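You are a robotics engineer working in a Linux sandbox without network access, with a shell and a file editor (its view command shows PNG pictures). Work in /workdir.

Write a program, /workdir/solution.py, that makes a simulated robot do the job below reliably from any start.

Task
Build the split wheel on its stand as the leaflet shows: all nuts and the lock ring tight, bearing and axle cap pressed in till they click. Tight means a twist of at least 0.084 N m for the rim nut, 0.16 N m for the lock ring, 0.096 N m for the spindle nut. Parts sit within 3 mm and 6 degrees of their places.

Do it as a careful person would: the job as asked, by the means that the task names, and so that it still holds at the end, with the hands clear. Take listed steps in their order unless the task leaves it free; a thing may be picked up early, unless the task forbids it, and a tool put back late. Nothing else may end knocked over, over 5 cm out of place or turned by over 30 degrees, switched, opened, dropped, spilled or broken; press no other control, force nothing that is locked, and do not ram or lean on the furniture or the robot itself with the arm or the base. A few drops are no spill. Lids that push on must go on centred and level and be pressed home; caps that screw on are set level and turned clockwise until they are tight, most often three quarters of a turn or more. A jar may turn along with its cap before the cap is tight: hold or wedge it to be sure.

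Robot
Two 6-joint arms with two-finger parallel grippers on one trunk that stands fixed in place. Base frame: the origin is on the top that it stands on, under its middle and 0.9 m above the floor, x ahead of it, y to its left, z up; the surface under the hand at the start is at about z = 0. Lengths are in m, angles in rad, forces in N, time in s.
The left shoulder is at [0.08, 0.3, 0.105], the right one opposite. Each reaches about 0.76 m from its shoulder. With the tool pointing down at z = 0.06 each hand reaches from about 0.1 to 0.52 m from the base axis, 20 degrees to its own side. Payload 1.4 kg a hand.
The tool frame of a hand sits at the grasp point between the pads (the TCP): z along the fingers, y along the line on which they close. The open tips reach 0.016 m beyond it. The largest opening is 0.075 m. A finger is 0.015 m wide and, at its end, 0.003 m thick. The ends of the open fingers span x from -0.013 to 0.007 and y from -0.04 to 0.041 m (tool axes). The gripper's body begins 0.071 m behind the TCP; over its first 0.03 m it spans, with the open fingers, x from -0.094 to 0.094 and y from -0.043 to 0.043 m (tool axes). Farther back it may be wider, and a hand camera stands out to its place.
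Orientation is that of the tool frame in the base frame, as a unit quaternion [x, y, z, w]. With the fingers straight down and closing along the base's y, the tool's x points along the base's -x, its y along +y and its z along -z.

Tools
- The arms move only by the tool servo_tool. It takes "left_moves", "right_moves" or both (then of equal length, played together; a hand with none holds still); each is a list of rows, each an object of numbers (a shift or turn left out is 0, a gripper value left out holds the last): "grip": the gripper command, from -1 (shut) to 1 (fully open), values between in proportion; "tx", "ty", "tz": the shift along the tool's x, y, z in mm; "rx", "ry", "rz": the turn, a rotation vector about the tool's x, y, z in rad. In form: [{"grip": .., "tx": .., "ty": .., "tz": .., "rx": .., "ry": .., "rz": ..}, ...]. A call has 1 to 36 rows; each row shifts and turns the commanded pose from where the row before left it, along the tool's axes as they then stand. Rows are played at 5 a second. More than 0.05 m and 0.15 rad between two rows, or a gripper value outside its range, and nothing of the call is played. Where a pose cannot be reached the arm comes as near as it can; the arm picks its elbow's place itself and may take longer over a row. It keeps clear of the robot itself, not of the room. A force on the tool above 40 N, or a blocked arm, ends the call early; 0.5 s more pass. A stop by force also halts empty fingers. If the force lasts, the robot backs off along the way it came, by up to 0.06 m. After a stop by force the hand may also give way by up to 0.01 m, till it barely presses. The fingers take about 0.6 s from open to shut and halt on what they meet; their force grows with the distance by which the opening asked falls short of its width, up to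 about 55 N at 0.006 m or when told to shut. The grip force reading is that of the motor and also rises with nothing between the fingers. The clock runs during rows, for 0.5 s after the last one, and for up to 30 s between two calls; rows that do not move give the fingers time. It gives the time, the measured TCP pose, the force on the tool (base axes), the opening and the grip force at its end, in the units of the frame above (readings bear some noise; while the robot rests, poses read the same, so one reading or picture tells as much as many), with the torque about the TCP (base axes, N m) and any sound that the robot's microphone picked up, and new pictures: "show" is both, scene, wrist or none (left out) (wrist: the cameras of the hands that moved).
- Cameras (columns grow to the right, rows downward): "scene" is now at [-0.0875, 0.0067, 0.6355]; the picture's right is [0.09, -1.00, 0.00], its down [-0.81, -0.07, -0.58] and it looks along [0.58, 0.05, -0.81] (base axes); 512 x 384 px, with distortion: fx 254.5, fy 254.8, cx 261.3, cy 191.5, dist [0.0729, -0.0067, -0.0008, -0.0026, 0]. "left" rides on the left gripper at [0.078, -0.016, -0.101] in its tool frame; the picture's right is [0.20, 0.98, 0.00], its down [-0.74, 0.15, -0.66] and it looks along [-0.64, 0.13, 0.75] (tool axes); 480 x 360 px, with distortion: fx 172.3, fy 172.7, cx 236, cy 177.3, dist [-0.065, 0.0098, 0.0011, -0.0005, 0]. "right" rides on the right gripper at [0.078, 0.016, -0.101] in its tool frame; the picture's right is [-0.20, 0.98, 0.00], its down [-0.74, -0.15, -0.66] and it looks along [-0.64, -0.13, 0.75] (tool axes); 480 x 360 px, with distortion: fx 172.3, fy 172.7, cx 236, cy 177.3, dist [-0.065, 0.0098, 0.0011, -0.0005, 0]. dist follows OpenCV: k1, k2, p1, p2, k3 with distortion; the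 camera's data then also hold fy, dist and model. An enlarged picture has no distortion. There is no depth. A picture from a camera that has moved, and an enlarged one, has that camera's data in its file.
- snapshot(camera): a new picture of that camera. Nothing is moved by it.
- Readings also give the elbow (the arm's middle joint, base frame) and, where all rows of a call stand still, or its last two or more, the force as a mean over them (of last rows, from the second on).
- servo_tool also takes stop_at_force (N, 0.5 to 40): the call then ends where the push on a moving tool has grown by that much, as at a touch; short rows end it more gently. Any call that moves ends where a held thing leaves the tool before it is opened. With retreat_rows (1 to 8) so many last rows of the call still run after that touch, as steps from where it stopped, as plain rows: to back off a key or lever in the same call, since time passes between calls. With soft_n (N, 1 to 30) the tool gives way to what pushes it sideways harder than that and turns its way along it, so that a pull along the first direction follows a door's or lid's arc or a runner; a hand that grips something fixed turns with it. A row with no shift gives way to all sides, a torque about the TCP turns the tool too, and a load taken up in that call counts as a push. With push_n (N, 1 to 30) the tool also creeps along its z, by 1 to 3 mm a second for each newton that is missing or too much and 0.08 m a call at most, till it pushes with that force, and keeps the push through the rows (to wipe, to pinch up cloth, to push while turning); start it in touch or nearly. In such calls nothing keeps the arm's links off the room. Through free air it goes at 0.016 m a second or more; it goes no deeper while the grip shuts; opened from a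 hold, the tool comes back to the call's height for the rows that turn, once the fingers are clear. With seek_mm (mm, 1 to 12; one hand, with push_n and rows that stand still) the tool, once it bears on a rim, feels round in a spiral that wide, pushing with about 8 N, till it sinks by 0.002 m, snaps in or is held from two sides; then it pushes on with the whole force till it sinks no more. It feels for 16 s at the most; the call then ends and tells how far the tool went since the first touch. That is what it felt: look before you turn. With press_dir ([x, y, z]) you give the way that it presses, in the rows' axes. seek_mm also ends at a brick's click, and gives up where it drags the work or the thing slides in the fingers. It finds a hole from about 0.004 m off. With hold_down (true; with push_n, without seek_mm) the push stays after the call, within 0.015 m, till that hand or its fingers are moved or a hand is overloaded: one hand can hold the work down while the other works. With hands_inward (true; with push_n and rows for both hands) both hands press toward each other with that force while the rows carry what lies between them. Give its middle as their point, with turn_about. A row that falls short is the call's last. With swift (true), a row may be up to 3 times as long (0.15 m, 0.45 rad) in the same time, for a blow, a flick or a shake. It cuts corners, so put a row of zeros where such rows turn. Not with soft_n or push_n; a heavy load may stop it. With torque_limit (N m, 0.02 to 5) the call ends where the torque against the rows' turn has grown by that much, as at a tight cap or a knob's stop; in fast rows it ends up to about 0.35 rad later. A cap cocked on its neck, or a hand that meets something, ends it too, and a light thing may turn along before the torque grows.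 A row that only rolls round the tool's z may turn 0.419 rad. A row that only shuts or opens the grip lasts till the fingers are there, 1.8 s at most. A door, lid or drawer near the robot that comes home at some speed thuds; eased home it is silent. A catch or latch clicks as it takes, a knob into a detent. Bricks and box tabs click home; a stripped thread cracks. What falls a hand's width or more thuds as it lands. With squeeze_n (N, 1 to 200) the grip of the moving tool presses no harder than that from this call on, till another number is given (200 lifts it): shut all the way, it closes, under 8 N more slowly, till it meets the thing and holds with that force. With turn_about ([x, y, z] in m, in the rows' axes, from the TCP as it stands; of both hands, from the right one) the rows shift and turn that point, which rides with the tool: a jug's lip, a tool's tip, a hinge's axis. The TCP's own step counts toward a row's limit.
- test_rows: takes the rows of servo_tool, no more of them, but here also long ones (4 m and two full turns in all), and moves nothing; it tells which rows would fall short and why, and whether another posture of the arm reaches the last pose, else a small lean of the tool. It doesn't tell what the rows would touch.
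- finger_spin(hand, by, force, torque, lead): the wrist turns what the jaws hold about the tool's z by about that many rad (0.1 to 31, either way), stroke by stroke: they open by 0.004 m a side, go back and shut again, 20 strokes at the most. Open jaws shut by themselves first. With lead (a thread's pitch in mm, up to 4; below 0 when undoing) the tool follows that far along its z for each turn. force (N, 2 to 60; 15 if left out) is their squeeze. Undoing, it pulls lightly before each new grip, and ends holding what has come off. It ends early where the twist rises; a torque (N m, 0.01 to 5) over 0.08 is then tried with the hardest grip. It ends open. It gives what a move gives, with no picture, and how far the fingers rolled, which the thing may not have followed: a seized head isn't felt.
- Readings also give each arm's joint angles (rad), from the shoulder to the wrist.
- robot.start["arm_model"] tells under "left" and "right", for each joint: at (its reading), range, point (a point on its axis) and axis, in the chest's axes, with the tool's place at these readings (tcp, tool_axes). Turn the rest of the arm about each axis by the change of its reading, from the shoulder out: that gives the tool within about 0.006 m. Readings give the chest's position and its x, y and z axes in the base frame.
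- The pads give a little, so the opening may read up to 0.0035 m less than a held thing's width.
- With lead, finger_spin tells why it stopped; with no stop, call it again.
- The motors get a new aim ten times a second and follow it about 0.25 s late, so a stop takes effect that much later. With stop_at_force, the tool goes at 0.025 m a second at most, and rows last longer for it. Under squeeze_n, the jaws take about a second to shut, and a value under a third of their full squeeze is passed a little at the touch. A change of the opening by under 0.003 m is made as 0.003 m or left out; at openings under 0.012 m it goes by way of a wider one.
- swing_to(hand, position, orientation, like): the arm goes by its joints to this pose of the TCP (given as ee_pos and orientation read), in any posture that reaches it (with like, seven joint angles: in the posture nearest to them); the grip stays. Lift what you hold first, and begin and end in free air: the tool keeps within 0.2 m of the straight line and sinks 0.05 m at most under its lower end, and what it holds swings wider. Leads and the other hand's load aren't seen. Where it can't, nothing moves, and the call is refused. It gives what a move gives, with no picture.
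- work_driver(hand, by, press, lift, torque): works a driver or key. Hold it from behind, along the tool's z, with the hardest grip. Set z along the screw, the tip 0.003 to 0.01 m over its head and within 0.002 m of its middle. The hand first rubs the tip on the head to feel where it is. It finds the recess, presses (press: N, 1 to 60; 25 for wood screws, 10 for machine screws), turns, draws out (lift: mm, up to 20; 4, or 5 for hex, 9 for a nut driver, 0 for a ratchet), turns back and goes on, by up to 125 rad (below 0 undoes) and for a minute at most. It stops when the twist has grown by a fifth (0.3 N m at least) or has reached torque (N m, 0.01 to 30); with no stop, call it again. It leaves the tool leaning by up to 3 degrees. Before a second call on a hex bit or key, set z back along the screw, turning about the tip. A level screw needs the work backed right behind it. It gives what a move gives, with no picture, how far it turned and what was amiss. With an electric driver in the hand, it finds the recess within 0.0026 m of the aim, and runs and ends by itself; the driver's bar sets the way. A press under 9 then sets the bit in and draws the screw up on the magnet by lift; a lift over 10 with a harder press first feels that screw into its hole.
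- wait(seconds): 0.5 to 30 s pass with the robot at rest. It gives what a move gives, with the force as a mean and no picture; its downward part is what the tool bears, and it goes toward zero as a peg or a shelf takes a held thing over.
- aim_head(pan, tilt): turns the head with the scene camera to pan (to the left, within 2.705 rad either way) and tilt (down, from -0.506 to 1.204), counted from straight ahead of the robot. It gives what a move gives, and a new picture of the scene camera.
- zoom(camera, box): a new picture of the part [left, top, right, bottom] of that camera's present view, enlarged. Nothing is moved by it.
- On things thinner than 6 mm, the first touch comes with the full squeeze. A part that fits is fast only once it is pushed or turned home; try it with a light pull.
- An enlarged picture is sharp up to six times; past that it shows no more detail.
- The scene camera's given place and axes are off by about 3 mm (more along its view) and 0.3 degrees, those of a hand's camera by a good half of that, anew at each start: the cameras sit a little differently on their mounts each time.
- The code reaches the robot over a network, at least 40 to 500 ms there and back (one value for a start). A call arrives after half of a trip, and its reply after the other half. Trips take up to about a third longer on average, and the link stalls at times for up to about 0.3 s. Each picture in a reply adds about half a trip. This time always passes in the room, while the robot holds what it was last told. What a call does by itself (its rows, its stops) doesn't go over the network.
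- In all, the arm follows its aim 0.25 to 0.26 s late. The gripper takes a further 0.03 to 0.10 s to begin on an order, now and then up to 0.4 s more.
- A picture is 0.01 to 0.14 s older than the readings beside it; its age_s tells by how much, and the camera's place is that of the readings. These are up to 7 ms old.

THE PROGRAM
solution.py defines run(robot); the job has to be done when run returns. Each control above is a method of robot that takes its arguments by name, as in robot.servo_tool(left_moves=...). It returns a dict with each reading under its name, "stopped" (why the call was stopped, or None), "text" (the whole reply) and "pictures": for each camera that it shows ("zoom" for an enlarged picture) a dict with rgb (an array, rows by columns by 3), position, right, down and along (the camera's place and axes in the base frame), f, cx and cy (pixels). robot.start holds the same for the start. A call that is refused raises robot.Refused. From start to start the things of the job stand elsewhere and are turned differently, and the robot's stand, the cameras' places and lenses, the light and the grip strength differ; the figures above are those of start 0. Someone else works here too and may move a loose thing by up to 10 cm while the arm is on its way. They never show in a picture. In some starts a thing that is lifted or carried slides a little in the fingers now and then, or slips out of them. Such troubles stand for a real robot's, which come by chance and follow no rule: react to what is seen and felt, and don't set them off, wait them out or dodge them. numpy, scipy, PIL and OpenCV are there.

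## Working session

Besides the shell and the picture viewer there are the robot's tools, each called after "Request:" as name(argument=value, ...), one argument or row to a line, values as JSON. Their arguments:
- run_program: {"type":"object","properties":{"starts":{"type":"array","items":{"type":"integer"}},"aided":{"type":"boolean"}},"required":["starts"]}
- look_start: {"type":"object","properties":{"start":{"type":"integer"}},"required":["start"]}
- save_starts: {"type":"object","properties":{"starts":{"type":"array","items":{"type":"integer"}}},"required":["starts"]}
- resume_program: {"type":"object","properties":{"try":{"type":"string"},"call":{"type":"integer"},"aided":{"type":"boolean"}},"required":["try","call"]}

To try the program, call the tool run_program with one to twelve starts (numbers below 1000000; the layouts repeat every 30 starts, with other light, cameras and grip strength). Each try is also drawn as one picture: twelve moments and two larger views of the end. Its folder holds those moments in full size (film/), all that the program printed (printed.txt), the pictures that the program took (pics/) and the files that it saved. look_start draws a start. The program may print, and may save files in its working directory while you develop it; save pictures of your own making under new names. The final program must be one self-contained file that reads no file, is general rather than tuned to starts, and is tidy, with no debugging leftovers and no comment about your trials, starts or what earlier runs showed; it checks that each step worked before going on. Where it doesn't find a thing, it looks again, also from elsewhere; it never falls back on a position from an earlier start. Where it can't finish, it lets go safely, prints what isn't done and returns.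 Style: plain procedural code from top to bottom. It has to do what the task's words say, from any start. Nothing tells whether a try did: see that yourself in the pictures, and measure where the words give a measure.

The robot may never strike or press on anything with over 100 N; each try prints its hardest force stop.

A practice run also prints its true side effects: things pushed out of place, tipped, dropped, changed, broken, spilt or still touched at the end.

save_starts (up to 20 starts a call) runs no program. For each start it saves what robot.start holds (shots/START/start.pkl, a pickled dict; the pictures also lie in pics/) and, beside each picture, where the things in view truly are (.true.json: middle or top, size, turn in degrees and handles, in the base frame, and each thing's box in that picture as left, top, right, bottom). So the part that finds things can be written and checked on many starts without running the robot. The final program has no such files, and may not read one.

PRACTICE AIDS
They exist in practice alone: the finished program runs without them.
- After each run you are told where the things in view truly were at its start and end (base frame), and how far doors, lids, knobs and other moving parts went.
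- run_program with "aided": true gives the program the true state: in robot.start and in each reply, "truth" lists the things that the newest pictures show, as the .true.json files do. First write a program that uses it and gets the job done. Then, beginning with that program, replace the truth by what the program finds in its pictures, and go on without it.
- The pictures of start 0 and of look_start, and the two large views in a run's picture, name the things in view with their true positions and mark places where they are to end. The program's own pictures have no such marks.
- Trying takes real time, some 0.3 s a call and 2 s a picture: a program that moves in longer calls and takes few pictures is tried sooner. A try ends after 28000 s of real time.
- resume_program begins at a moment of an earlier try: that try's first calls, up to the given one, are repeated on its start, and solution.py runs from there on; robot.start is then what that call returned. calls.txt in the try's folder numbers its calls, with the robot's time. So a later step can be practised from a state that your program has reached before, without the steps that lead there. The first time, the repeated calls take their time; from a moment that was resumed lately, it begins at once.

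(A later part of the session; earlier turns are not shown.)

```bash
cd /workdir; cat src/i_fasten.py src/j_main.py; cat exp8.py; cat devtail.py
```

```text
# ---------------------------------------------------------------- screwing and pressing

def swing(world, arm, start, place, angle, pace, opening=None, **options):
    """Turns the tool from a true pose about the place's axis, following the thread if the fingers are shut.

    With an opening, the fingers first get time to go there. Returns why that ended early, or None.
    """
    angles = np.linspace(0, angle, int(abs(angle) / pace) + 2)[1:]
    if opening is not None:
        angles = np.r_[np.zeros(2 if opening else 4), angles]
    sink = place.pitch / (2 * np.pi) * (not opening)
    targets = turned_about(place.pose[:3, 3], angles[:, None] * UP, angles[:, None] * sink * UP) @ start
    q, room = joints_for(arm, np.array([nudged(T, -arm.play) for T in targets]))
    for k in np.flatnonzero(room < 0.015):
        q[k] = joints_to(arm, targets[k])
    return play(world, arm, aims_for(arm, q), opening, swift=pace > 0.145, **options)


def turn_left(T, strokes):
    """How far the tool still has to turn from this pose to the stroke's end."""
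    return wrapped(heading(T) - strokes.last - np.pi / 2) + np.pi / 2


def tighten(world, arm, place, strokes):
    """Turns the nut on in small steps with the hardest grip, for as long as it resists. Returns whether it is tight."""
    start, step = tool_pose(arm), 5 * DEG
    for angle in np.arange(0, turn_left(start, strokes) + YAW_STEP - step / 2, step):
        if arm.twist >= place.twist or (angle > step and arm.twist < place.twist / 3):
            break
        swing(world, arm, turned_about(place.pose[:3, 3], [-angle * UP])[0] @ start, place, -step, 0.06, squeeze_n=200)
    return arm.twist >= place.twist


def turn_stroke(world, arm, place, strokes, start, near):
    """Shuts the fingers on the nut and turns it through a stroke. Returns whether it got tight.

    Near its seat it is first tried with a short turn, and then turned slowly. A light grip on the flats
    slips before it can strip a thread.
    """
    if near:
        swing(world, arm, start, place, -7 * DEG, 0.07, 0, squeeze_n=200)
        if arm.twist > place.twist / 3 and tighten(world, arm, place, strokes):
            return True
        start = tool_pose(arm)
    stop = swing(world, arm, start, place, -turn_left(start, strokes), 0.14 if near else 0.35, None if near else 0,
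                 torque_limit=place.twist / 2, squeeze_n=30 if has_flats(place.kind) else 200)
    return bool(stop or arm.twist > place.twist / 2) and tighten(world, arm, place, strokes)


def screw_down(world, nut, place):
    """Turns a nut home stroke by stroke, till it is tight on its seat."""
    strokes, opening, period = plan_strokes(world, nut, place), opening_for(nut.kind, 12), period_of(nut.kind)
    arm, doubt, tight = strokes.arm, spread(0.15, 1.5, 0.3, 8), False

    def put_on_thread(turn):
        height = nut.pose[2, 3] + turn * place.pitch / (2 * np.pi)
        nut.pose = pose(np.r_[place.pose[:2, 3], height], (heading(nut.pose) + turn) * UP)

    def first_pose():
        yaw = strokes.first + wrapped(heading(nut.pose) - strokes.first + period / 4, period) - period / 4
        return stroke_pose(place, height_over(nut.pose, place), yaw, strokes.pitch)

    def is_near():
        return height_over(nut.pose, place) < place.pitch / 2 + 1.3 * MM

    put_on_thread(0)
    approach(world, arm, raised(first_pose(), place.rise - place.rest + 3 * MM), place.pose, opening)
    for stroke in range(32):
        if stroke % 4 == 0 or is_near() or not is_at(arm, first_pose(), (2, 2.5, 1.3)):
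            home_in(world, arm, nut, doubt, first_pose, (2, 2.5, 1.3))
        before = turn_left(tool_pose(arm), strokes)
        tight = turn_stroke(world, arm, place, strokes, first_pose(), is_near())
        if arm.width < (GRASPS[nut.kind]["across"] - 4) * MM:
            raise Setback("the fingers lost their hold on it")
        left = turn_left(tool_pose(arm), strokes)
        put_on_thread(left - before)
        if tight:
            break
        start = stroke_pose(place, height_over(nut.pose, place), strokes.last + left, strokes.pitch)
        swing(world, arm, start, place, turn_left(first_pose(), strokes) - left, 0.42, opening)
        trim(arm)
    twist = arm.twist
    move(world, arm, tool_pose(arm), opening=opening)
    trim(arm)
    withdraw(world, arm)
    look(world, arm, nut, doubt)
    if not tight or height_over(nut.pose, place) > 2.5 * MM:
        raise Setback("it binds before it is home" if tight else "it does not get tight")
    place.remark = f", tight at {twist:.2f} N m"


def press_home(world, part, place):
    """Presses on the part with the fingertips, harder and harder, till it clicks.

    The joints are soft: each is commanded as far beyond its place as its share of a straight push takes.
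    """
    place.remark = ", with a click"
    if world.clicks > place.clicks:
        return
    (arm, offset), doubt = plan_press(world, part, place), spread(0.3, 1, 0.5)
    over_spindle = max((place.pose[2, 3] + place.rise) - top_of(part, place)[2], 8 * MM)

    def above(height):
        return pose(top_of(part, place) + height * UP) @ offset

    approach(world, arm, above(over_spindle), place.pose, place.press)
    if over_spindle > 10 * MM:
        home_in(world, arm, part, doubt, lambda: above(over_spindle), (1.5, 1.5, 2))
    home_in(world, arm, part, doubt, lambda: above(4 * MM), (0.9, 0.9, 2))
    trim(arm)
    move(world, arm, above(-1.5 * MM), 2 * MM)
    q, level = joints_to(arm, above(-1.5 * MM)), tool_pose(arm)[2, 3]
    chain, tool = links(arm, q)
    per_newton = -joint_effects(arm, chain, tool @ pose(TIP * UP))[0, :, 2] / STIFFNESS
    for force in range(6, 70, 6):
        stop = play(world, arm, aims_for(arm, q + np.outer(np.linspace(force - 4, force, 3), per_newton)))
        if stop or world.clicks > place.clicks or tool_pose(arm)[2, 3] < level - 12 * MM:
            break
    if not stop:
        follow(world, arm, aims_for(arm, q + np.outer(np.arange(force - 4, -6, -4), per_newton)))
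    withdraw(world, arm)
    trim(arm)
    look(world, arm, part, doubt)
    if world.clicks == place.clicks:
        if height_over(part.pose, place) > 0.4 * place.rest:
            raise Setback("it did not click")
        place.remark = ", seen to be home though no click was heard"


# ---------------------------------------------------------------- the job

def places_on(hub):
    """The leaflet's steps as places in the base frame; the studs are taken crosswise."""
    places = []
    for step in STEPS:
        mm = {key: step.get(key, 0) * MM for key in ("seat", "rest", "drop", "pitch", "press")}
        top = (73.3 if step.get("studs") else 127) * MM
        for x, y in [STUDS[k] for k in (0, 2, 1, 3)] if step.get("studs") else [(0, 0)]:
            places.append(Thing(
                kind=step["kind"], pose=hub @ pose((x * MM, y * MM, mm["seat"])), rise=top + 6 * MM - mm["seat"],
                gates=[gate * MM - mm["seat"] for gate in step["gates"]], twist=step.get("twist"),
                period=YAW_STEP if "pitch" in step else max(period_of(step["kind"]), YAW_STEP),
                first_turn=60 * DEG * ("pitch" in step), pressed="press" in step, clicks=0, tries=0, remark="", **mm))
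    return places


def back_off(world, arm):
    """Gets the hand clear after a setback, opening it first unless it holds a part."""
    try:
        if not arm.held:
            play(world, arm, [arm.aim], min(max(arm.width + 8 * MM, 25 * MM), OPENING))
        withdraw(world, arm)
        trim(arm)
    except TROUBLES as trouble:
        print(f"The {arm.name} hand could not back off: {trouble}.")


def relocate(world, part):
    """Lifts a part, however it lies, and stands it on a free spot.

    One that is hemmed in is pushed into the open instead, if need be after its neighbours have made way.
    """
    def gap(other):
        return length((other.pose - part.pose)[:2, 3]) - radius_of(other.kind) - radius_of(part.kind)

    neighbours = [other for other in standing(world, [part]) if other.state == "loose" and gap(other) < 24 * MM]
    push = None
    for chosen in [part] + sorted(neighbours, key=gap):
        if plan := plan_lift(world, chosen):
            take(world, chosen, plan)
            set_down(world, plan.arm)
            return
        if chosen is part and (push := plan_nudge(world, part)) and push.frees:
            break
    if push is None:
        part.state, part.misses = "lost", part.misses + [part.pose]
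        raise Setback("it can't be reached")
    nudge(world, part, push)


def fit_step(world, part, place):
    """Does the next thing that brings the part nearer to being fitted. Returns whether it now is."""
    if part.state == "loose" and sits(part, place):
        part.state = "placed"
    elif part.state == "loose":
        plan = plan_carry(world, part, place) if lean(part.pose) < 30 * DEG else None
        if plan:
            take(world, part, plan)
        else:
            relocate(world, part)
        place.tries = 0
    elif part.state == "held" and place.tries < 2:
        place.tries += 1
        deliver(world, world.arm, place)
    elif part.state == "held":
        set_down(world, world.arm)
    else:
        if world.arm.parked:
            look_from_afar(world, world.arm, place.pose[:3, 3])
        see(world, world.arm, part, doubt_of(part, 0.5, 3, 1, 3))
        if not sits(part, place):
            part.state = "loose"
            raise Setback("it does not sit on its place")
        if place.pitch:
            screw_down(world, part, place)
        if place.pressed:
            press_home(world, part, place)
        return True
    return False


def clear_step(world, part, place):
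    """Does the next thing that gets the part out of the tyre's way. Returns whether it now is."""
    if part.state == "held":
        set_down(world, world.arm)
    elif in_the_way(world, part):
        relocate(world, part)
    else:
        return True
    return False


def in_the_way(world, part):
    """Whether the part would be out of the fingers' reach under the tyre's bulge."""
    return length((part.pose - world.hub.pose)[:2, 3]) - radius_of(part.kind) < radius_of("tyre") + 8 * MM


def persist(world, step, part, place):
    """Repeats a step till it is finished, recovering from setbacks and looking for the part when it is lost."""
    troubles = []
    for _ in range(40):
        try:
            if world.arm.held and world.arm.held is not part:
                set_down(world, world.arm)
            if part.state == "lost" and not locate(world, part, place):
                break
            if step(world, part, place):
                return
        except TROUBLES as trouble:
            print(f"Trouble with the {part.kind}: {trouble}.")
            back_off(world, world.arm)
            troubles.append(str(trouble))
            if troubles.count(str(trouble)) > 7:
                break
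    raise Setback(f"the {part.kind} " + ("is nowhere to be seen" if part.state == "lost" else "could not be fitted"))


def put_away(world):
    """Puts down whatever is still held and takes the hands clear."""
    for arm in sorted(world.arms, key=lambda arm: arm.parked):
        for _ in range(3):
            try:
                if arm.held:
                    set_down(world, arm)
                park(world, arm)
            except TROUBLES as trouble:
                print(f"Trouble with the {arm.name} hand: {trouble}.")
                back_off(world, arm)


def run(robot):
    todo = places_on(np.eye(4))
    kinds = ["hub"] + sorted((place.kind for place in todo), key=list(SHAPES).index)
    world = Thing(robot=robot, arms=[make_arm(robot.start, name) for name in ("left", "right")],
                  parts=[Thing(kind=kind, pose=None, state="lost", misses=[], searched=[]) for kind in kinds],
                  boxes=[], scene_error=np.eye(4), scene_gain=1.0, clicks=0)
    world.hub, world.arm = world.parts[0], world.arms[0]
    try:
        survey(world)
        todo = places_on(world.hub.pose)
        call_up(world, nearest_arm(world, world.hub.pose[:3, 3]))
        for part in [part for part in world.parts if part.state == "loose" and in_the_way(world, part)]:
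            persist(world, clear_step, part, next(place for place in todo if place.kind == part.kind))
        while todo:
            place = todo[0]
            place.clicks = world.clicks
            spares = [part for part in world.parts if part.kind == place.kind and part.state != "placed"]
            persist(world, fit_step, min(spares, key=lambda part: part.state == "lost"), place)
            print(f"Fitted the {place.kind}{place.remark}.")
            todo.pop(0)
    except TROUBLES as trouble:
        print(f"Stopped: {trouble}. Not done: {', '.join(place.kind for place in todo)}.")
    put_away(world)

CASES={0:[('rim nut',-60,96),('axle spacer',-150,97)],1:[('rim nut',-53,100),('hub bearing',-85,98)],2:[('rim nut',-75,94),('wide washer',135,98)],
       3:[('rim nut',-45,106),('spindle nut',110,95)],6:[('rim nut',-60,105),('axle cap',65,98)],7:[('rim nut',-80,95),('disc spacer',-125,103)]}
_persist8,_free8=persist,free_spots
traced('plan_nudge',None,False);traced('nudge')
_short8=short
def short(x): return _short8(x)+(' frees %d blind %d cost %.1f'%(x.frees,x.blind,x.cost) if isinstance(x,Thing) and hasattr(x,'frees') else '')
def free_spots(world,arm):
    return (D.spot[None],np.zeros(1)) if getattr(D,'spot',None) is not None else _free8(world,arm)
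def free_step(world,part,place):
    if part.state=='held': set_down(world,world.arm);return True
    was=part.pose;D.taken=None;relocate(world,part);return D.taken is part
_take8=take
def take(world,part,plan):
    _take8(world,part,plan);D.taken=part
_views8=search_views
def search_views(world,part):
    for k,v in enumerate(_views8(world,part)):
        if len(part.searched)>7: return
        yield v
def persist(world,step,part,place):
    if step is clear_step: return _persist8(world,step,part,place)
    if part.kind!='tyre': return
    parts=[];places=places_on(world.hub.pose)
    for kind,az,r in CASES[D.start]:
        p=next(p for p in world.parts if p.kind==kind and all(p is not o for o in parts))
        D.spot=np.r_[world.hub.pose[:2,3]+r*MM*np.array([np.cos(az*DEG),np.sin(az*DEG)]),BOARD_SIZE[2]]
        try: _persist8(world,free_step,p,next(q for q in places if q.kind==kind));parts.append(p)
        except Setback as e:
            print('EXP setup failed',kind,e);D.spot=None
            if world.arm.held: set_down(world,world.arm)
    D.spot=None;_persist8(world,step,part,place)
    for p in parts:
        try: _persist8(world,free_step,p,next(q for q in places if q.kind==p.kind));print('EXP freed',p.kind)
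        except Setback as e: print('EXP failed',p.kind,e)


# ================================================================ dev only
import pickle, time, traceback, builtins
np.set_printoptions(precision=2, suppress=True, linewidth=250, formatter={'float':lambda v:'%.2f'%v if abs(v)<0.995 else '%.1f'%v})
STARTS={254.5:0,219.5:1,217.9:2,213.0:3,194.9:4,206.7:5,206.9:6,235.1:7,207.9:8,193.5:9,185.2:10,240.7:11,200.6:12,196.0:13,199.0:14,206.4:15,207.2:16,198.5:17,216.7:18,244.1:19}
D=Thing(calls=0,time=0.0,file=None,truth=None,depth=0,pictures=[],world=None)
def mmdeg(x): return np.r_[x[:3]*1000,np.degrees(x[3:])]
def log(*a):
    if D.file is None: D.file=open('log.txt','a')
    builtins.print('%4d %6.1f'%(D.calls,D.time)+' '*D.depth,*a,file=D.file,flush=True)
def print(*a):
    log('PRINT',*a)
    if not a[0].startswith(('Fitted','Trouble')): builtins.print('%d'%D.calls,*a)
class Spy:
    def __init__(s,robot): s._r=robot; s.start=robot.start; s.Refused=robot.Refused
    def __getattr__(s,name):
        f=getattr(s._r,name)
        def call(**k):
            try: r=f(**k)
            except s.Refused as e: log('REFUSED',name,e);raise
            D.calls+=1;D.time=r.get('time',D.time)
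            if name in('zoom','snapshot'):
                D.picture=list(r['pictures'].values())[0];D.pictures=D.pictures[-9:]+[D.picture];D.truth=r.get('truth');return r
            hand='right' if 'right_moves' in k else 'left';rows=k.get(hand+'_moves',[])
            extra=[l for l in r['text'].split('\n') if not l.startswith(('left_','right_','time','chest','head','left joints','right joints')) and l.strip()]
            log('>',hand[0] if rows else name,len(rows),{a:b for a,b in k.items() if not a.endswith('moves')} or '','F',np.array(r[hand+'_wrist_force']),'Tq',np.array(r[hand+'_torque']),'w %.1f'%(r[hand+'_grip_width']*1000),'gf',r[hand+'_gripper_force'],'z %.1f'%(1000*r[hand+'_ee_pos'][2]),'q5,7',np.array(r[hand+'_joint angles'])[[4,6]],r['stopped'] or '',' | '.join(extra)[:300])
            return r
        return call
def frozen(world):
    r=world.robot;world.robot=None;lens=[a.lens for a in world.arms]
    for a in world.arms: a.lens=None
    b=pickle.dumps(world);world.robot=r
    for a,l in zip(world.arms,lens): a.lens=l
    return b
def short(x):
    if isinstance(x,Thing): return getattr(x,'kind',None) or getattr(x,'name',None) or ('plan %s cost %.1f'%(x.arm.name,x.cost)+' pitch %.0f'%(lean(x.grasp@pose(turn=(0,np.pi,0)))/DEG)+' feels'*bool(x.feels) if hasattr(x,'grasp') else 'strokes %s %s'%(x.arm.name,np.degrees([x.pitch,x.first,x.last])) if hasattr(x,'first') else 'nudge %s %s lean %.0f by %s'%(x.arm.name,short(x.start),180-lean(x.start)/DEG,x.shift*1000) if hasattr(x,'shift') else '')
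    if isinstance(x,np.ndarray): return '%s yaw %.0f'%(x[:3,3]*1000,heading(x)/DEG) if x.shape==(4,4) else str(mmdeg(x)) if x.shape==(6,) else str(x*1000) if x.shape==(3,) else ''
    if isinstance(x,tuple): return ' '.join(map(short,x))
    if isinstance(x,float): return '%.4g'%x
    return '' if callable(x) or isinstance(x,list) else str(x)
def traced(name,after=None,enter=True):
    f=globals()[name]
    def g(*a,**k):
        text=' '.join(filter(None,map(short,a)))+(' %s'%k if k else '');t=time.process_time()
        if enter: log(name.upper(),text)
        D.depth+=1
        try: r=f(*a,**k)
        finally: D.depth-=1
        t=time.process_time()-t
        if after or not enter: log('='+name,'' if enter else text,'->',short(r),after(*a) if after else '','%.1fs'%t if t>1 and not enter else '')
        return r
    globals()[name]=g
def truth_of(kind,near=None):
    T=D.truth
    if not T: return ''
    things=T['things'] if isinstance(T,dict) and 'things' in T else T
    found=[t for t in things if kind in t['name']]
    if near is not None: found=sorted(found,key=lambda t:length(np.array(t['centre'])-near[:3,3]))[:1]
    return 'TRUTH '+' '.join('%s t%s y%s'%(np.array(t['centre'])*1000,t.get('tilt'),t.get('yaw')) for t in found)
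def lagging(world,arm,target,*a): return 'miss %s lag %s'%(mmdeg(difference(target,tool_pose(arm))),mmdeg(difference(arm.aim,arm.reading))[:3])
def held_off(world,arm,place,*a): return 'off %s %s'%(mmdeg(difference(held_pose(arm),held_target(arm,place,0))),truth_of(place.kind,held_pose(arm)))
def part_off(world,part,place): return 'off %s %s'%(mmdeg(difference(part.pose,place.pose)),truth_of(part.kind,part.pose))
for n in('move','travel'): traced(n,lagging,False)
for n in('line_up','sink_to'): traced(n,held_off)
for n in('screw_down','press_home'): traced(n,part_off)
for n in('take','let_go','set_down','deliver','feel_round','tighten','turn_stroke','back_off','relocate','locate','call_up','park','look_from_afar','home_in','withdraw'): traced(n)
for n in('plan_carry','plan_lift','plan_goal','plan_rest','plan_strokes','plan_press','calibrate_mount','find_board'): traced(n,None,False)
traced('swing',lambda w,arm,*a:'yaw %.1f lag %s'%(heading(tool_pose(arm))/DEG,mmdeg(difference(arm.aim,arm.reading))),False)
_match_view,_follow_grip,_look,_find_part,_scene_view=match_view,follow_grip,look,find_part,scene_view
def match_view(world,arm,view,part,doubt,slack):
    f=_match_view(world,arm,view,part,doubt,slack);D.fits=list(f.fits)
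    D.note+=' m=%.2f n=%d dtool %s'%(f.whole.match,f.whole.count,mmdeg(difference(f.tool.pose,tool_pose(arm))))
    if part: g=f.fits[-1];D.note+=' | %s m=%.2f n=%d d %s %s'%(g.kind,g.match,g.count,mmdeg(difference(g.pose,part.pose)),truth_of(g.kind,g.pose))
    D.drawn=[(project(view,carried(g.pose,g.points)),(255,0,255)) for g in f.fits];return f
def follow_grip(world,arm,view):
    before=held_pose(arm);g=_follow_grip(world,arm,view)
    D.note+=' | held m=%.2f n=%d d %s%s'%(g.match,g.count,mmdeg(difference(g.pose,before)),' MOVED'*g.moved)
    D.drawn.append((project(view,carried(g.pose,g.points)),(0,255,0)));return g
def save_picture(view,name,text):
    im=view.rgb.clip(0,255).astype(np.uint8)
    for uv,c in D.drawn:
        uv=np.rint(uv).astype(int).clip(0,np.array(im.shape[1::-1])-1);im[uv[:,1],uv[:,0]]=c
    cv2.putText(im,text,(3,14),0,0.45,(255,255,0),1);cv2.imwrite(name,im[...,::-1],[1,90])
def look(world,arm,part=None,doubt=None,about=None,least=100):
    state=frozen(world);D.note='';view=_look(world,arm,part,doubt,about,least)
    pickle.dump((state,arm.name,D.picture,[k for k,p in enumerate(world.parts) if p is part],doubt),open('v%04d.pkl'%D.calls,'wb'))
    log('look'+D.note,'' if view.placed else 'UNPLACED','UNSEEN' if part and not view.seen else '');save_picture(view,'v%04d.jpg'%D.calls,str(D.calls));return view
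def scene_view(world,pan):
    view=_scene_view(world,pan);pickle.dump((frozen(world),D.pictures),open('s%04d.pkl'%D.calls,'wb'));D.drawn=[];save_picture(view,'s%04d.jpg'%D.calls,'');return view
def find_part(world,view,part,nests=()):
    t=time.process_time();ok=_find_part(world,view,part,nests)
    log('find',part.kind,ok and '%s lean %.0f %s'%(short(part.pose),lean(part.pose)/DEG,truth_of(part.kind,part.pose)),'%.1fs'%(time.process_time()-t));return ok
_play,_press=play,press_home
def press_home(world,part,place):
    D.pressing=place
    try: _press(world,part,place)
    finally: D.pressing=None
def play(world,arm,aims,opening=None,**k):
    r=_play(world,arm,aims,opening,**k)
    if getattr(D,'pressing',None): log('  tip',(carried(tool_pose(arm),TIP*UP[None])[0]-D.pressing.pose[:3,3])*1000,'lean %.1f'%(180-lean(tool_pose(arm))/DEG),'lag',mmdeg(difference(arm.aim,arm.reading)),'q',np.degrees(arm.q))
    return r
_has_sunk=has_sunk
def has_sunk(arm,miss,slack):
    r=_has_sunk(arm,miss,slack);log('sunk?',r,mmdeg(miss));return r
_correct_height=correct_height
def correct_height(arm,height):
    log('correct_height %.1f'%((height-held_pose(arm)[2,3])*1000));_correct_height(arm,height)
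_persist=persist
def persist(world,step,part,place):
    log('CHECKPOINT',part.kind);open('cp%04d.pkl'%D.calls,'wb').write(frozen(world));D.world=world
    _persist(world,step,part,place)
    log('RESULT',part.kind,mmdeg(difference(part.pose,place.pose)),truth_of(part.kind,part.pose))
_run=run
def run(robot):
    D.start=STARTS.get(round(robot.start['pictures']['scene']['f'],1),-1)
    if 'prepare' in globals(): prepare(D.start)
    try: _run(Spy(robot))
    except Exception:
        log('CRASH',traceback.format_exc());builtins.print(traceback.format_exc()[-120:])
    builtins.print('end',D.calls,D.time)
```

```bash
cd /workdir; cat src/f_survey.py; cat cov4.py; cat cov3.py
```

```text
# ---------------------------------------------------------------- finding things

def overview(tiles, eye):
    """The tiles joined into one view, as if the scene camera looked straight down, at about 0.6 mm a pixel."""
    camera = pose(eye, (np.pi, 0, 0)) @ about_z(np.pi / 2)
    f, size = eye[2] / (0.6 * MM), (1900, 900)
    centre = np.array([0.57 - eye[1], 0.62 - eye[0]]) / (0.6 * MM)
    total, weight = np.zeros((3,) + size[::-1], np.float32), np.full(size[::-1], 1e-9, np.float32)
    for tile in tiles:
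        feather = np.float32(np.outer(*(np.hanning(n) for n in tile["rgb"].shape[:2]))) ** 2
        warp = (np.array([[f, 0, centre[0]], [0, f, centre[1]], [0, 0, 1]])
                @ (inverse(camera) @ camera_pose(tile))[:3, :3]
                @ inverse(np.array([[tile["f"], 0, tile["cx"]], [0, tile["f"], tile["cy"]], [0, 0, 1]])))
        share = cv2.warpPerspective(feather, warp, size)
        for plane, colour in zip(total, cv2.split(tile["rgb"])):
            plane += share * cv2.warpPerspective(colour, warp, size, None, cv2.INTER_CUBIC, cv2.BORDER_REPLICATE)
        weight += share
    total = cv2.merge([cv2.convertScaleAbs(plane / weight) for plane in total])
    return view_of(dict(rgb=total, f=f, cx=centre[0], cy=centre[1]), camera)


def scene_view(world, pan):
    """Parks both hands and surveys all that they can reach."""
    for arm in world.arms:
        park(world, arm)
    lens = ask(world, "aim_head", pan=pan, tilt=1.0)["pictures"]["scene"]
    square = grid_of([-0.105, 0.105], [-0.105, 0.105])
    boxes = [zoom_box(lens, camera_pose(lens), middle + square, 86)
             for middle in grid_of([0.2, 0.4], np.linspace(-0.4, 0.4, 5))]
    tiles = [ask(world, "zoom", camera="scene", box=box)["pictures"]["zoom"] for box in boxes]
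    view = overview(tiles, lens["position"])
    view.pose = world.scene_error @ view.pose
    view.viewer, view.gain = viewer_at(view.pose, spread()), world.scene_gain
    return view


def line_points(a, b):
    return np.linspace(a, b, 42)[1:-1], np.tile(unit(b - a), (40, 1))


def blueness_of(view):
    """The view with only the blue of the board left in it, which shadows don't change."""
    blueness = view.rgb[..., 2] / (view.rgb[..., 0] + np.float32(5))
    blueness = 900 * (np.clip(blueness / np.median(blueness[blueness > 0.5]), 1, 1.25) - 1)
    blue = view_of(dict(rgb=np.uint8(blueness), f=view.f, cx=view.centre[0], cy=view.centre[1]), view.pose)
    blue.rgb, blue.tones = view.rgb, blue.tones[..., None]
    return blue


def find_board(world, view):
    """Finds the kit's board by its four sides, and corrects the view so that the board lies level on the table.

    Returns whether it was found.
    """
    corners = np.array([(1, 1, 1), (-1, 1, 1), (-1, -1, 1), (1, -1, 1)]) * BOARD_SIZE / 2
    board = fit_of("board", None, spread(6, 8, 0.3, 1))
    board.points, board.tangents = map(np.vstack, zip(*map(line_points, corners, np.roll(corners, 1, 0))))
    middles, best = grid_of(np.arange(0.18, 0.45, 0.004), np.arange(-0.18, 0.18, 0.004)), -1.0
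    top, maps = BOARD_SIZE[2] * UP, blurred_edges(view, 3.5)
    shifts = np.float32(project(view, middles + top) - project(view, top[None]))
    for yaw in np.arange(-20, 20.1, 0.8) * DEG:
        board.pose = pose(top / 2, yaw * UP)
        pixels, normals = (np.float32(a[::2]).reshape(4, -1, 2) for a in edge_pixels(view, *edges_in_place([board])))
        scores = np.sqrt(edge_support(maps, pixels + shifts[:, None, None], normals)).sum(1)
        if scores.max() > best:
            best, board.expected = scores.max(), pose(middles[np.argmax(scores)]) @ board.pose
    board.pose = board.expected
    refine(blueness_of(view), view.viewer, [board], (24, 18, 12, 8, 5, 3))
    refine(view, view.viewer, [board], (2, 2))
    if board.match < 0.4:
        return False
    world.board = Thing(pose=pose(np.r_[board.pose[:2, 3], top[2] / 2], heading(board.pose) * UP), size=BOARD_SIZE)
    correction = world.board.pose @ inverse(board.pose)
    view.pose = view.viewer.pose = correction @ view.pose
    world.scene_error = correction @ world.scene_error
    return True


def find_leaflet(world, view):
    """Boxes that the arms keep out of: the leaflet, which leans back behind the board, and the room beyond it."""
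    foot = world.board.pose @ pose((BOARD_SIZE[0] / 2 + 5 * MM, 0, -BOARD_SIZE[2] / 2), (0, LEAFLET_LEAN, 0))
    sides = [line_points(np.array([0, y, 0.01]), np.array([0, y, 0.09])) for y in LEAFLET_SIZE[1] / np.array([-2, 2])]
    points, tangents = map(np.array, zip(*sides))
    places = grid_of([0.0], np.arange(-0.3, 0.3, 0.002))
    edges = edge_pixels(view, carried(foot, points + places[:, None, None]), tangents @ foot[:3, :3].T)
    scores = edge_support(blurred_edges(view, 3), *edges).min(1)
    middle, width = (places[np.argmax(scores)], LEAFLET_SIZE[1] + 0.02) if scores.max() > 0.1 else (0.0, 1.0)
    return [Thing(pose=foot @ pose(middle + LEAFLET_SIZE[2] / 2 * UP), size=np.array([0.01, width, LEAFLET_SIZE[2]])),
            Thing(pose=foot @ pose((0.1, 0, 0.15)), size=np.array([0.1, 1.0, 0.4]))]


def colour_gain(world, view, otherwise):
    """The factors that give the board its known colour in this view, if enough of it shows.

    Whatever the light, the board is what most spots on it show: parts are less blue than that, or much more.
    """
    spots = (grid_of(*[np.linspace(-0.46, 0.46, n) for n in (15, 50)]) + UP / 2) * BOARD_SIZE
    spots = carried(world.board.pose, spots)
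    spots = spots[in_view(view, spots)]
    spots = spots[~hidden(spots, view.viewer, solids_of(standing(world)))]
    samples = np.float32(view.rgb[pixel_index(project(view, spots), view.rgb.shape[:2])])
    if len(samples) < 40:
        return otherwise
    blueness = np.log((samples[:, 2] + 5) / (samples[:, 0] + 5))
    samples = samples[np.abs(blueness - np.sort(blueness)[int(0.6 * len(blueness))]) < 0.15]
    return np.float32(BOARD_COLOUR / (np.median(samples, 0) + 1))


def likeness(view, kind):
    """For each pixel, from 0 to 1, how like the part's colour it is.

    Out of the glare, that colour is deeper. An overexposed channel may be brighter than it reads.
    """
    own, strips = np.float32(SHAPES[kind]["colour"]) + 6, []
    own_tint = own / own.sum() - 1 / 3
    for tones in np.array_split(view.tones, 8):
        rgb = (tones ** 2 - 10) * view.gain + 6
        burnt = tones > np.sqrt(245)
        glare = burnt.any(2)
        rgb[glare] = np.where(burnt[glare], own * (rgb[glare] / own).max(1, keepdims=True), rgb[glare])
        light = rgb @ np.ones(3, np.float32)
        tint = rgb / light[..., None] - 1 / 3
        depth = np.clip(tint @ own_tint / (own_tint @ own_tint), 1, 2.2)
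        apart = (tint - depth[..., None] * own_tint) ** 2 @ np.ones(3, np.float32)
        strips.append(np.exp(-apart / (0.04 + 0.45 * length(own_tint)) ** 2) * (light < 2.2 * own.sum()))
    return np.vstack(strips)


def without_known(world, view, colour):
    """The likeness with the small parts that are known blotted out, so that none is taken for another."""
    for part in standing(world):
        corners = box_about(part.pose, radius_of(part.kind) + 1.5 * MM, height_of(part.kind))
        if part.state == "loose" and radius_of(part.kind) < 15 * MM and in_view(view, corners).any():
            cv2.fillConvexPoly(colour, cv2.convexHull(np.int32(project(view, corners))), 0)
    return colour


def floor_for(world, kind, points):
    """What the part would lie on at the points: a small one may also have fallen on the wheel."""
    return floor_under(world, points) if radius_of(kind) < 30 * MM else np.full(len(points), BOARD_SIZE[2])


def off_board(world, points):
    """How far the points lie beside the board."""
    return length(np.maximum(np.abs(carried(inverse(world.board.pose), points)[:, :2]) - BOARD_SIZE[:2] / 2, 0))


def likely_spots(world, view, kind, colour):
    """Where the part's middle may be, going by its colour and by the circles of its upper side; the best first."""
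    radius, body = radius_of(kind), body_points(kind, 16)
    step = np.clip(radius / 3, 2 * MM, 6 * MM)
    feet = grid_of(np.arange(0.08, 0.55, step), np.arange(-0.58, 0.58, step))
    on_top, beneath = (floor_for(world, kind, feet + z * UP)[:, None] for z in (1, 0))
    feet = np.vstack([feet + on_top * UP, (feet + beneath * UP)[(beneath < on_top)[:, 0]]])
    feet = feet[in_view(view, feet + body.mean(0)) & (off_board(world, feet) < 0.1)]
    scores = np.mean([colour[pixel_index(project(view, feet + point), colour.shape)] for point in body], 0)
    feet, scores, spots, least = feet[scores > 0.1], scores[scores > 0.1], [], 0.0
    if len(feet):
        points, tangents = outline(kind, 10 * UP, radius / 3)
        maps = blurred_edges(view, max(np.median(step * view.f / length(feet - view.pose[:3, 3])) / 2, 1.2))
        support = np.concatenate([edge_support(maps, *edge_pixels(view, some[:, None] + points, tangents))
                                  for some in np.array_split(feet, len(feet) // 2000 + 1)])
        scores = np.sqrt(scores) * support * np.where(off_board(world, feet) > 0, 0.6, 1.0)
    while len(spots) < (4 if radius > 30 * MM else 20) and (scores > least).any():
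        foot, score = feet[np.argmax(scores)], scores.max()
        scores[length(feet - foot) < radius] = 0
        behind_leaflet = box_distance(world.leaflet, np.linspace(foot, view.pose[:3, 3], 200)).min() < 0
        covered = behind_leaflet or hidden(foot + body, view.viewer, solids_of(standing(world))).all()
        if not covered and not all(is_taken(world, kind, pose(foot + rise * UP)) for rise in rises_for(kind)):
            spots.append(foot + height_of(kind) / 2 * UP)
            least = max(least, 0.3 * score)
    return spots


def is_taken(world, kind, T):
    """Whether a part in this pose would run into the parts that are known."""
    gaps = part_distance(standing(world), carried(T, body_points(kind, 60))[:, None])
    twin = any(part.kind == kind and length((part.pose - T)[:3, 3]) < radius_of(kind) for part in standing(world))
    return twin or gaps.min() < -1.5 * MM or (gaps < 0).mean() > 0.3


def resting(world, view, kind, spot, turn, rise=0.0):
    """The pose in which the part, so turned and so far over the floor, has its middle in line with the spot."""
    eye, T = view.pose[:3, 3], pose(spot) @ turn @ pose(-height_of(kind) / 2 * UP)
    feet = carried(T, body_points(kind, 16)) * [1, 1, 0] + (spot[2] - height_of(kind) / 2) * UP
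    floor = np.median(floor_for(world, kind, feet))
    lift = floor + rise - carried(T, surface_points(kind))[:, 2].min()
    return pose((eye - spot) * lift / (eye[2] - spot[2])) @ T


def tumbles(kind):
    """The turns in which a small part may lie after a fall."""
    if radius_of(kind) > 30 * MM or height_of(kind) < 6 * MM:
        return []
    sided = SHAPES[kind].get("sided", False)
    on_side = pose(turn=(0, np.pi / 2, 0)) @ about_z(30 * DEG)
    return [about_z(k * 30 * DEG) @ on_side for k in range(12 if sided else 6)] + [pose(turn=(0, np.pi, 0))] * sided


def try_pose(world, view, colour, kind, T, doubt):
    """Fits the part to the view from a guess, and gives the fit a score of up to 1."""
    fit, margin = fit_of(kind, T, doubt, free=True), 3 * np.sqrt(doubt[0, 0]) + 2 * MM
    near = box_about(T @ pose(-margin * UP), 1.1 * radius_of(kind) + margin, height_of(kind) + 2 * margin)
    lay_on(cropped(view, near), view.viewer, [fit], standing(world))
    body = carried(fit.pose, body_points(kind, 60))
    shown = body[in_view(view, body)]
    fit.score = 0.0
    if fit.count >= 20 and fit.shown > 0.3 and len(shown) and not is_taken(world, kind, fit.pose):
        fit.score = fit.match * min(0.3 + 1.6 * colour[pixel_index(project(view, shown), colour.shape)].mean(), 1)
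    return fit


def shoulder_for(kind):
    """How high the part's peg holds it."""
    return height_of(SHAPES[kind]["peg"]) - 3 * MM


def rises_for(kind):
    """How far over the floor the part may lie: on its peg's shoulder, on the floor itself, or on the peg's pin."""
    return [shoulder_for(kind), 0, shoulder_for(kind) + 3 * MM] if "peg" in SHAPES[kind] else [0]


def settle(world, view, colour, kind, T):
    """The pose of a part that was seen about T: on a peg if a pin shows in its hole. A new peg is noted."""
    peg_kind, middle = SHAPES[kind]["peg"], middle_of(kind, T)
    if floor_under(world, middle[None])[0] != BOARD_SIZE[2] or lean(T) > 2 * DEG:
        return T
    pin = pixel_index(project(view, middle + height_of(kind) / 2 * UP), colour.shape)
    rise = shoulder_for(kind) * (likeness(view, peg_kind)[pin] > 0.4)
    T = try_pose(world, view, colour, kind, resting(world, view, kind, middle, np.eye(4), rise), spread(1)).pose
    if rise:
        world.parts.append(Thing(kind=peg_kind, pose=raised(T, -rise), state="fixed", doubt=spread(0.5, 0.1)))
    return T


def is_astray(world, part, T):
    """Whether the pose is an unlikely one: beside the board, or on the hub for a part that was never moved."""
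    on_hub = floor_for(world, part.kind, middle_of(part.kind, T)[None])[0] > BOARD_SIZE[2]
    return off_board(world, T[None, :3, 3])[0] > 0 or (on_hub and part.pose is None)


def find_part(world, view, part, nests=()):
    """Searches the view for a lost part: in the poses given as nests, standing anywhere, fallen over or leaning.

    Returns whether it was found.
    """
    kind, turn, pegged = part.kind, period_of(part.kind) / DEG / 4, "peg" in SHAPES[part.kind]
    colour, size = without_known(world, view, likeness(view, kind)), max(radius_of(kind), height_of(kind)) / MM
    spots, upright = likely_spots(world, view, kind, colour), spread(np.clip(size / 8, 1.2, 3), 0.02, 0, turn)
    rises = rises_for(kind)[:2]
    guesses = [(T, spread(1, 1.5, 0, turn), 0) for T in nests]
    guesses += [(resting(world, view, kind, spot, np.eye(4), rise), upright, 0) for spot in spots for rise in rises]
    guesses += [(T, spread(1.5, 3, 6, turn), 0.08) for T in nests]
    guesses += [(resting(world, view, kind, spot, tumble), spread(size / 4, 0.3, 0, 10), 0.1)
                for spot in spots[:4] for tumble in tumbles(kind)]
    guesses += [(resting(world, view, kind, spot, tumble, rise + 2 * MM), spread(size / 5, 2, 12, 10), 0.15)
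                for spot in spots[:2] for tumble in [np.eye(4)] + tumbles(kind) for rise in rises]
    best, score = None, 0.55
    for T, doubt, handicap in guesses:
        if score < 0.8 - handicap:
            fit = try_pose(world, view, colour, kind, T, doubt)
            fit.score -= handicap + 0.1 * is_astray(world, part, fit.pose)
            fit.score -= 0.08 * sum(length((missed - fit.pose)[:3, 3]) < 5 * MM for missed in part.misses)
            best, score = (fit, fit.score) if fit.score > score else (best, score)
    if best and lean(best.pose) > 30 * DEG:
        fit = try_pose(world, view, colour, kind, best.pose, spread(size / 8, 2.5, 12, 5))
        best = fit if fit.score > best.score + 0.2 else best
    if best:
        part.pose = settle(world, view, colour, kind, best.pose) if pegged else best.pose
        part.state, part.doubt = ("fixed", spread()) if part is world.hub else ("loose", spread(0.4, 0.1, 0, 1))
    return best is not None


def survey(world):
    """Maps the board, the leaflet and the kit, looking again while something is missing."""
    for pan in (0, 0.25, -0.25):
        view = scene_view(world, pan)
        if find_board(world, view):
            view.gain = world.scene_gain = colour_gain(world, view, world.scene_gain)
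            world.leaflet, beyond = find_leaflet(world, view)
            world.boxes = [world.board, world.leaflet, beyond]
            missing = [part for part in world.parts if part.state == "lost"]
            if all([find_part(world, view, part) for part in missing]):
                return
    if world.hub.state == "lost":
        raise Setback("the kit's board with the hub is not in sight")
from t6 import *
step=int(sys.argv[1]);AZ,RS=([float(x) for x in a.split(',')] for a in sys.argv[2:4]);print('    '+''.join('%-10d'%r for r in RS))
def v(xy):
    w,p,pl=stage_world(131,step)
    for o in w.parts:
        if o.state=='loose' and o is not p and (o.kind in('rim nut',p.kind) or length(o.pose[:2,3]-xy)-radius_of(o.kind)-radius_of(p.kind)<24*MM): o.state='lost'
    p.pose=pose(np.r_[xy,.009],(0,0,np.random.default_rng(int(xy[0]*1e4)).uniform(0,1)))
    if xy[0]+radius_of(p.kind)>0.4265: return ''
    n=plan_lift(w,p)
    if not n: return '.'
    T=p.pose@n.grasp;a=n.arm;put(a,joints_for(a,parkpose(a))[0][0]);a.width=OPENING
    there=find_route(w,a,raised(T,hover_height(p)),OPENING) is not None
    return '%s%.0f c%.0f%s'%(a.name[0],180-lean(T)/DEG,n.cost,'!'*(not there))
for az in AZ: print('%4d '%az+''.join('%-10s'%v(np.array([.314,.092])+r*MM*np.array([np.cos(az*DEG),np.sin(az*DEG)])) for r in RS),flush=True)
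"""coverage of moved parts. usage: cov3.py STEP az,az.. r,r.."""
from t6 import *
def verdict(step,xy,clear=True):
    w,p,pl=stage_world(131,step)
    if clear:
        for o in w.parts:
            if o.state=='loose' and o is not p and (o.kind in('rim nut',p.kind) or length(o.pose[:2,3]-xy)-radius_of(o.kind)-radius_of(p.kind)<24*MM): o.state='lost'
    p.pose=pose(np.r_[xy,.009],(0,0,np.random.default_rng(int(xy[0]*1e4)).uniform(0,1)));out=''
    if off_board(w,p.pose[None,:3,3])[0]>0 or xy[0]+radius_of(p.kind)>0.4265 or part_distance(standing(w,[p]),carried(p.pose,surface_points(p.kind))[None])[0]<2*MM: return ''
    for k in range(3):
        if plan_lift(w,p): return out+'L'
        n=plan_nudge(w,p)
        if not n: return out+'X'
        a=n.arm;T=n.start@DRAWN_BACK;s=seen_share(w,a,p,T);put(a,joints_for(a,parkpose(a))[0][0]);a.width=OPENING
        there=find_route(w,a,T,OPENING) is not None
        out+='%s%.0f%s%s>'%(a.name[0]+'?'*int(not n.frees),180-lean(T)/DEG,'b'*int(s<0.3),'!'*(not there));p.pose=pose(n.shift)@p.pose
    return out
if __name__=='__main__':
    step=int(sys.argv[1]);AZ,RS=([float(x) for x in a.split(',')] for a in sys.argv[2:4]);print('    '+''.join('%-16d'%r for r in RS))
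    for az in AZ: print('%3d '%az+''.join('%-16s'%verdict(step,np.array([.314,.092])+r*MM*np.array([np.cos(az*DEG),np.sin(az*DEG)])) for r in RS),flush=True)
```

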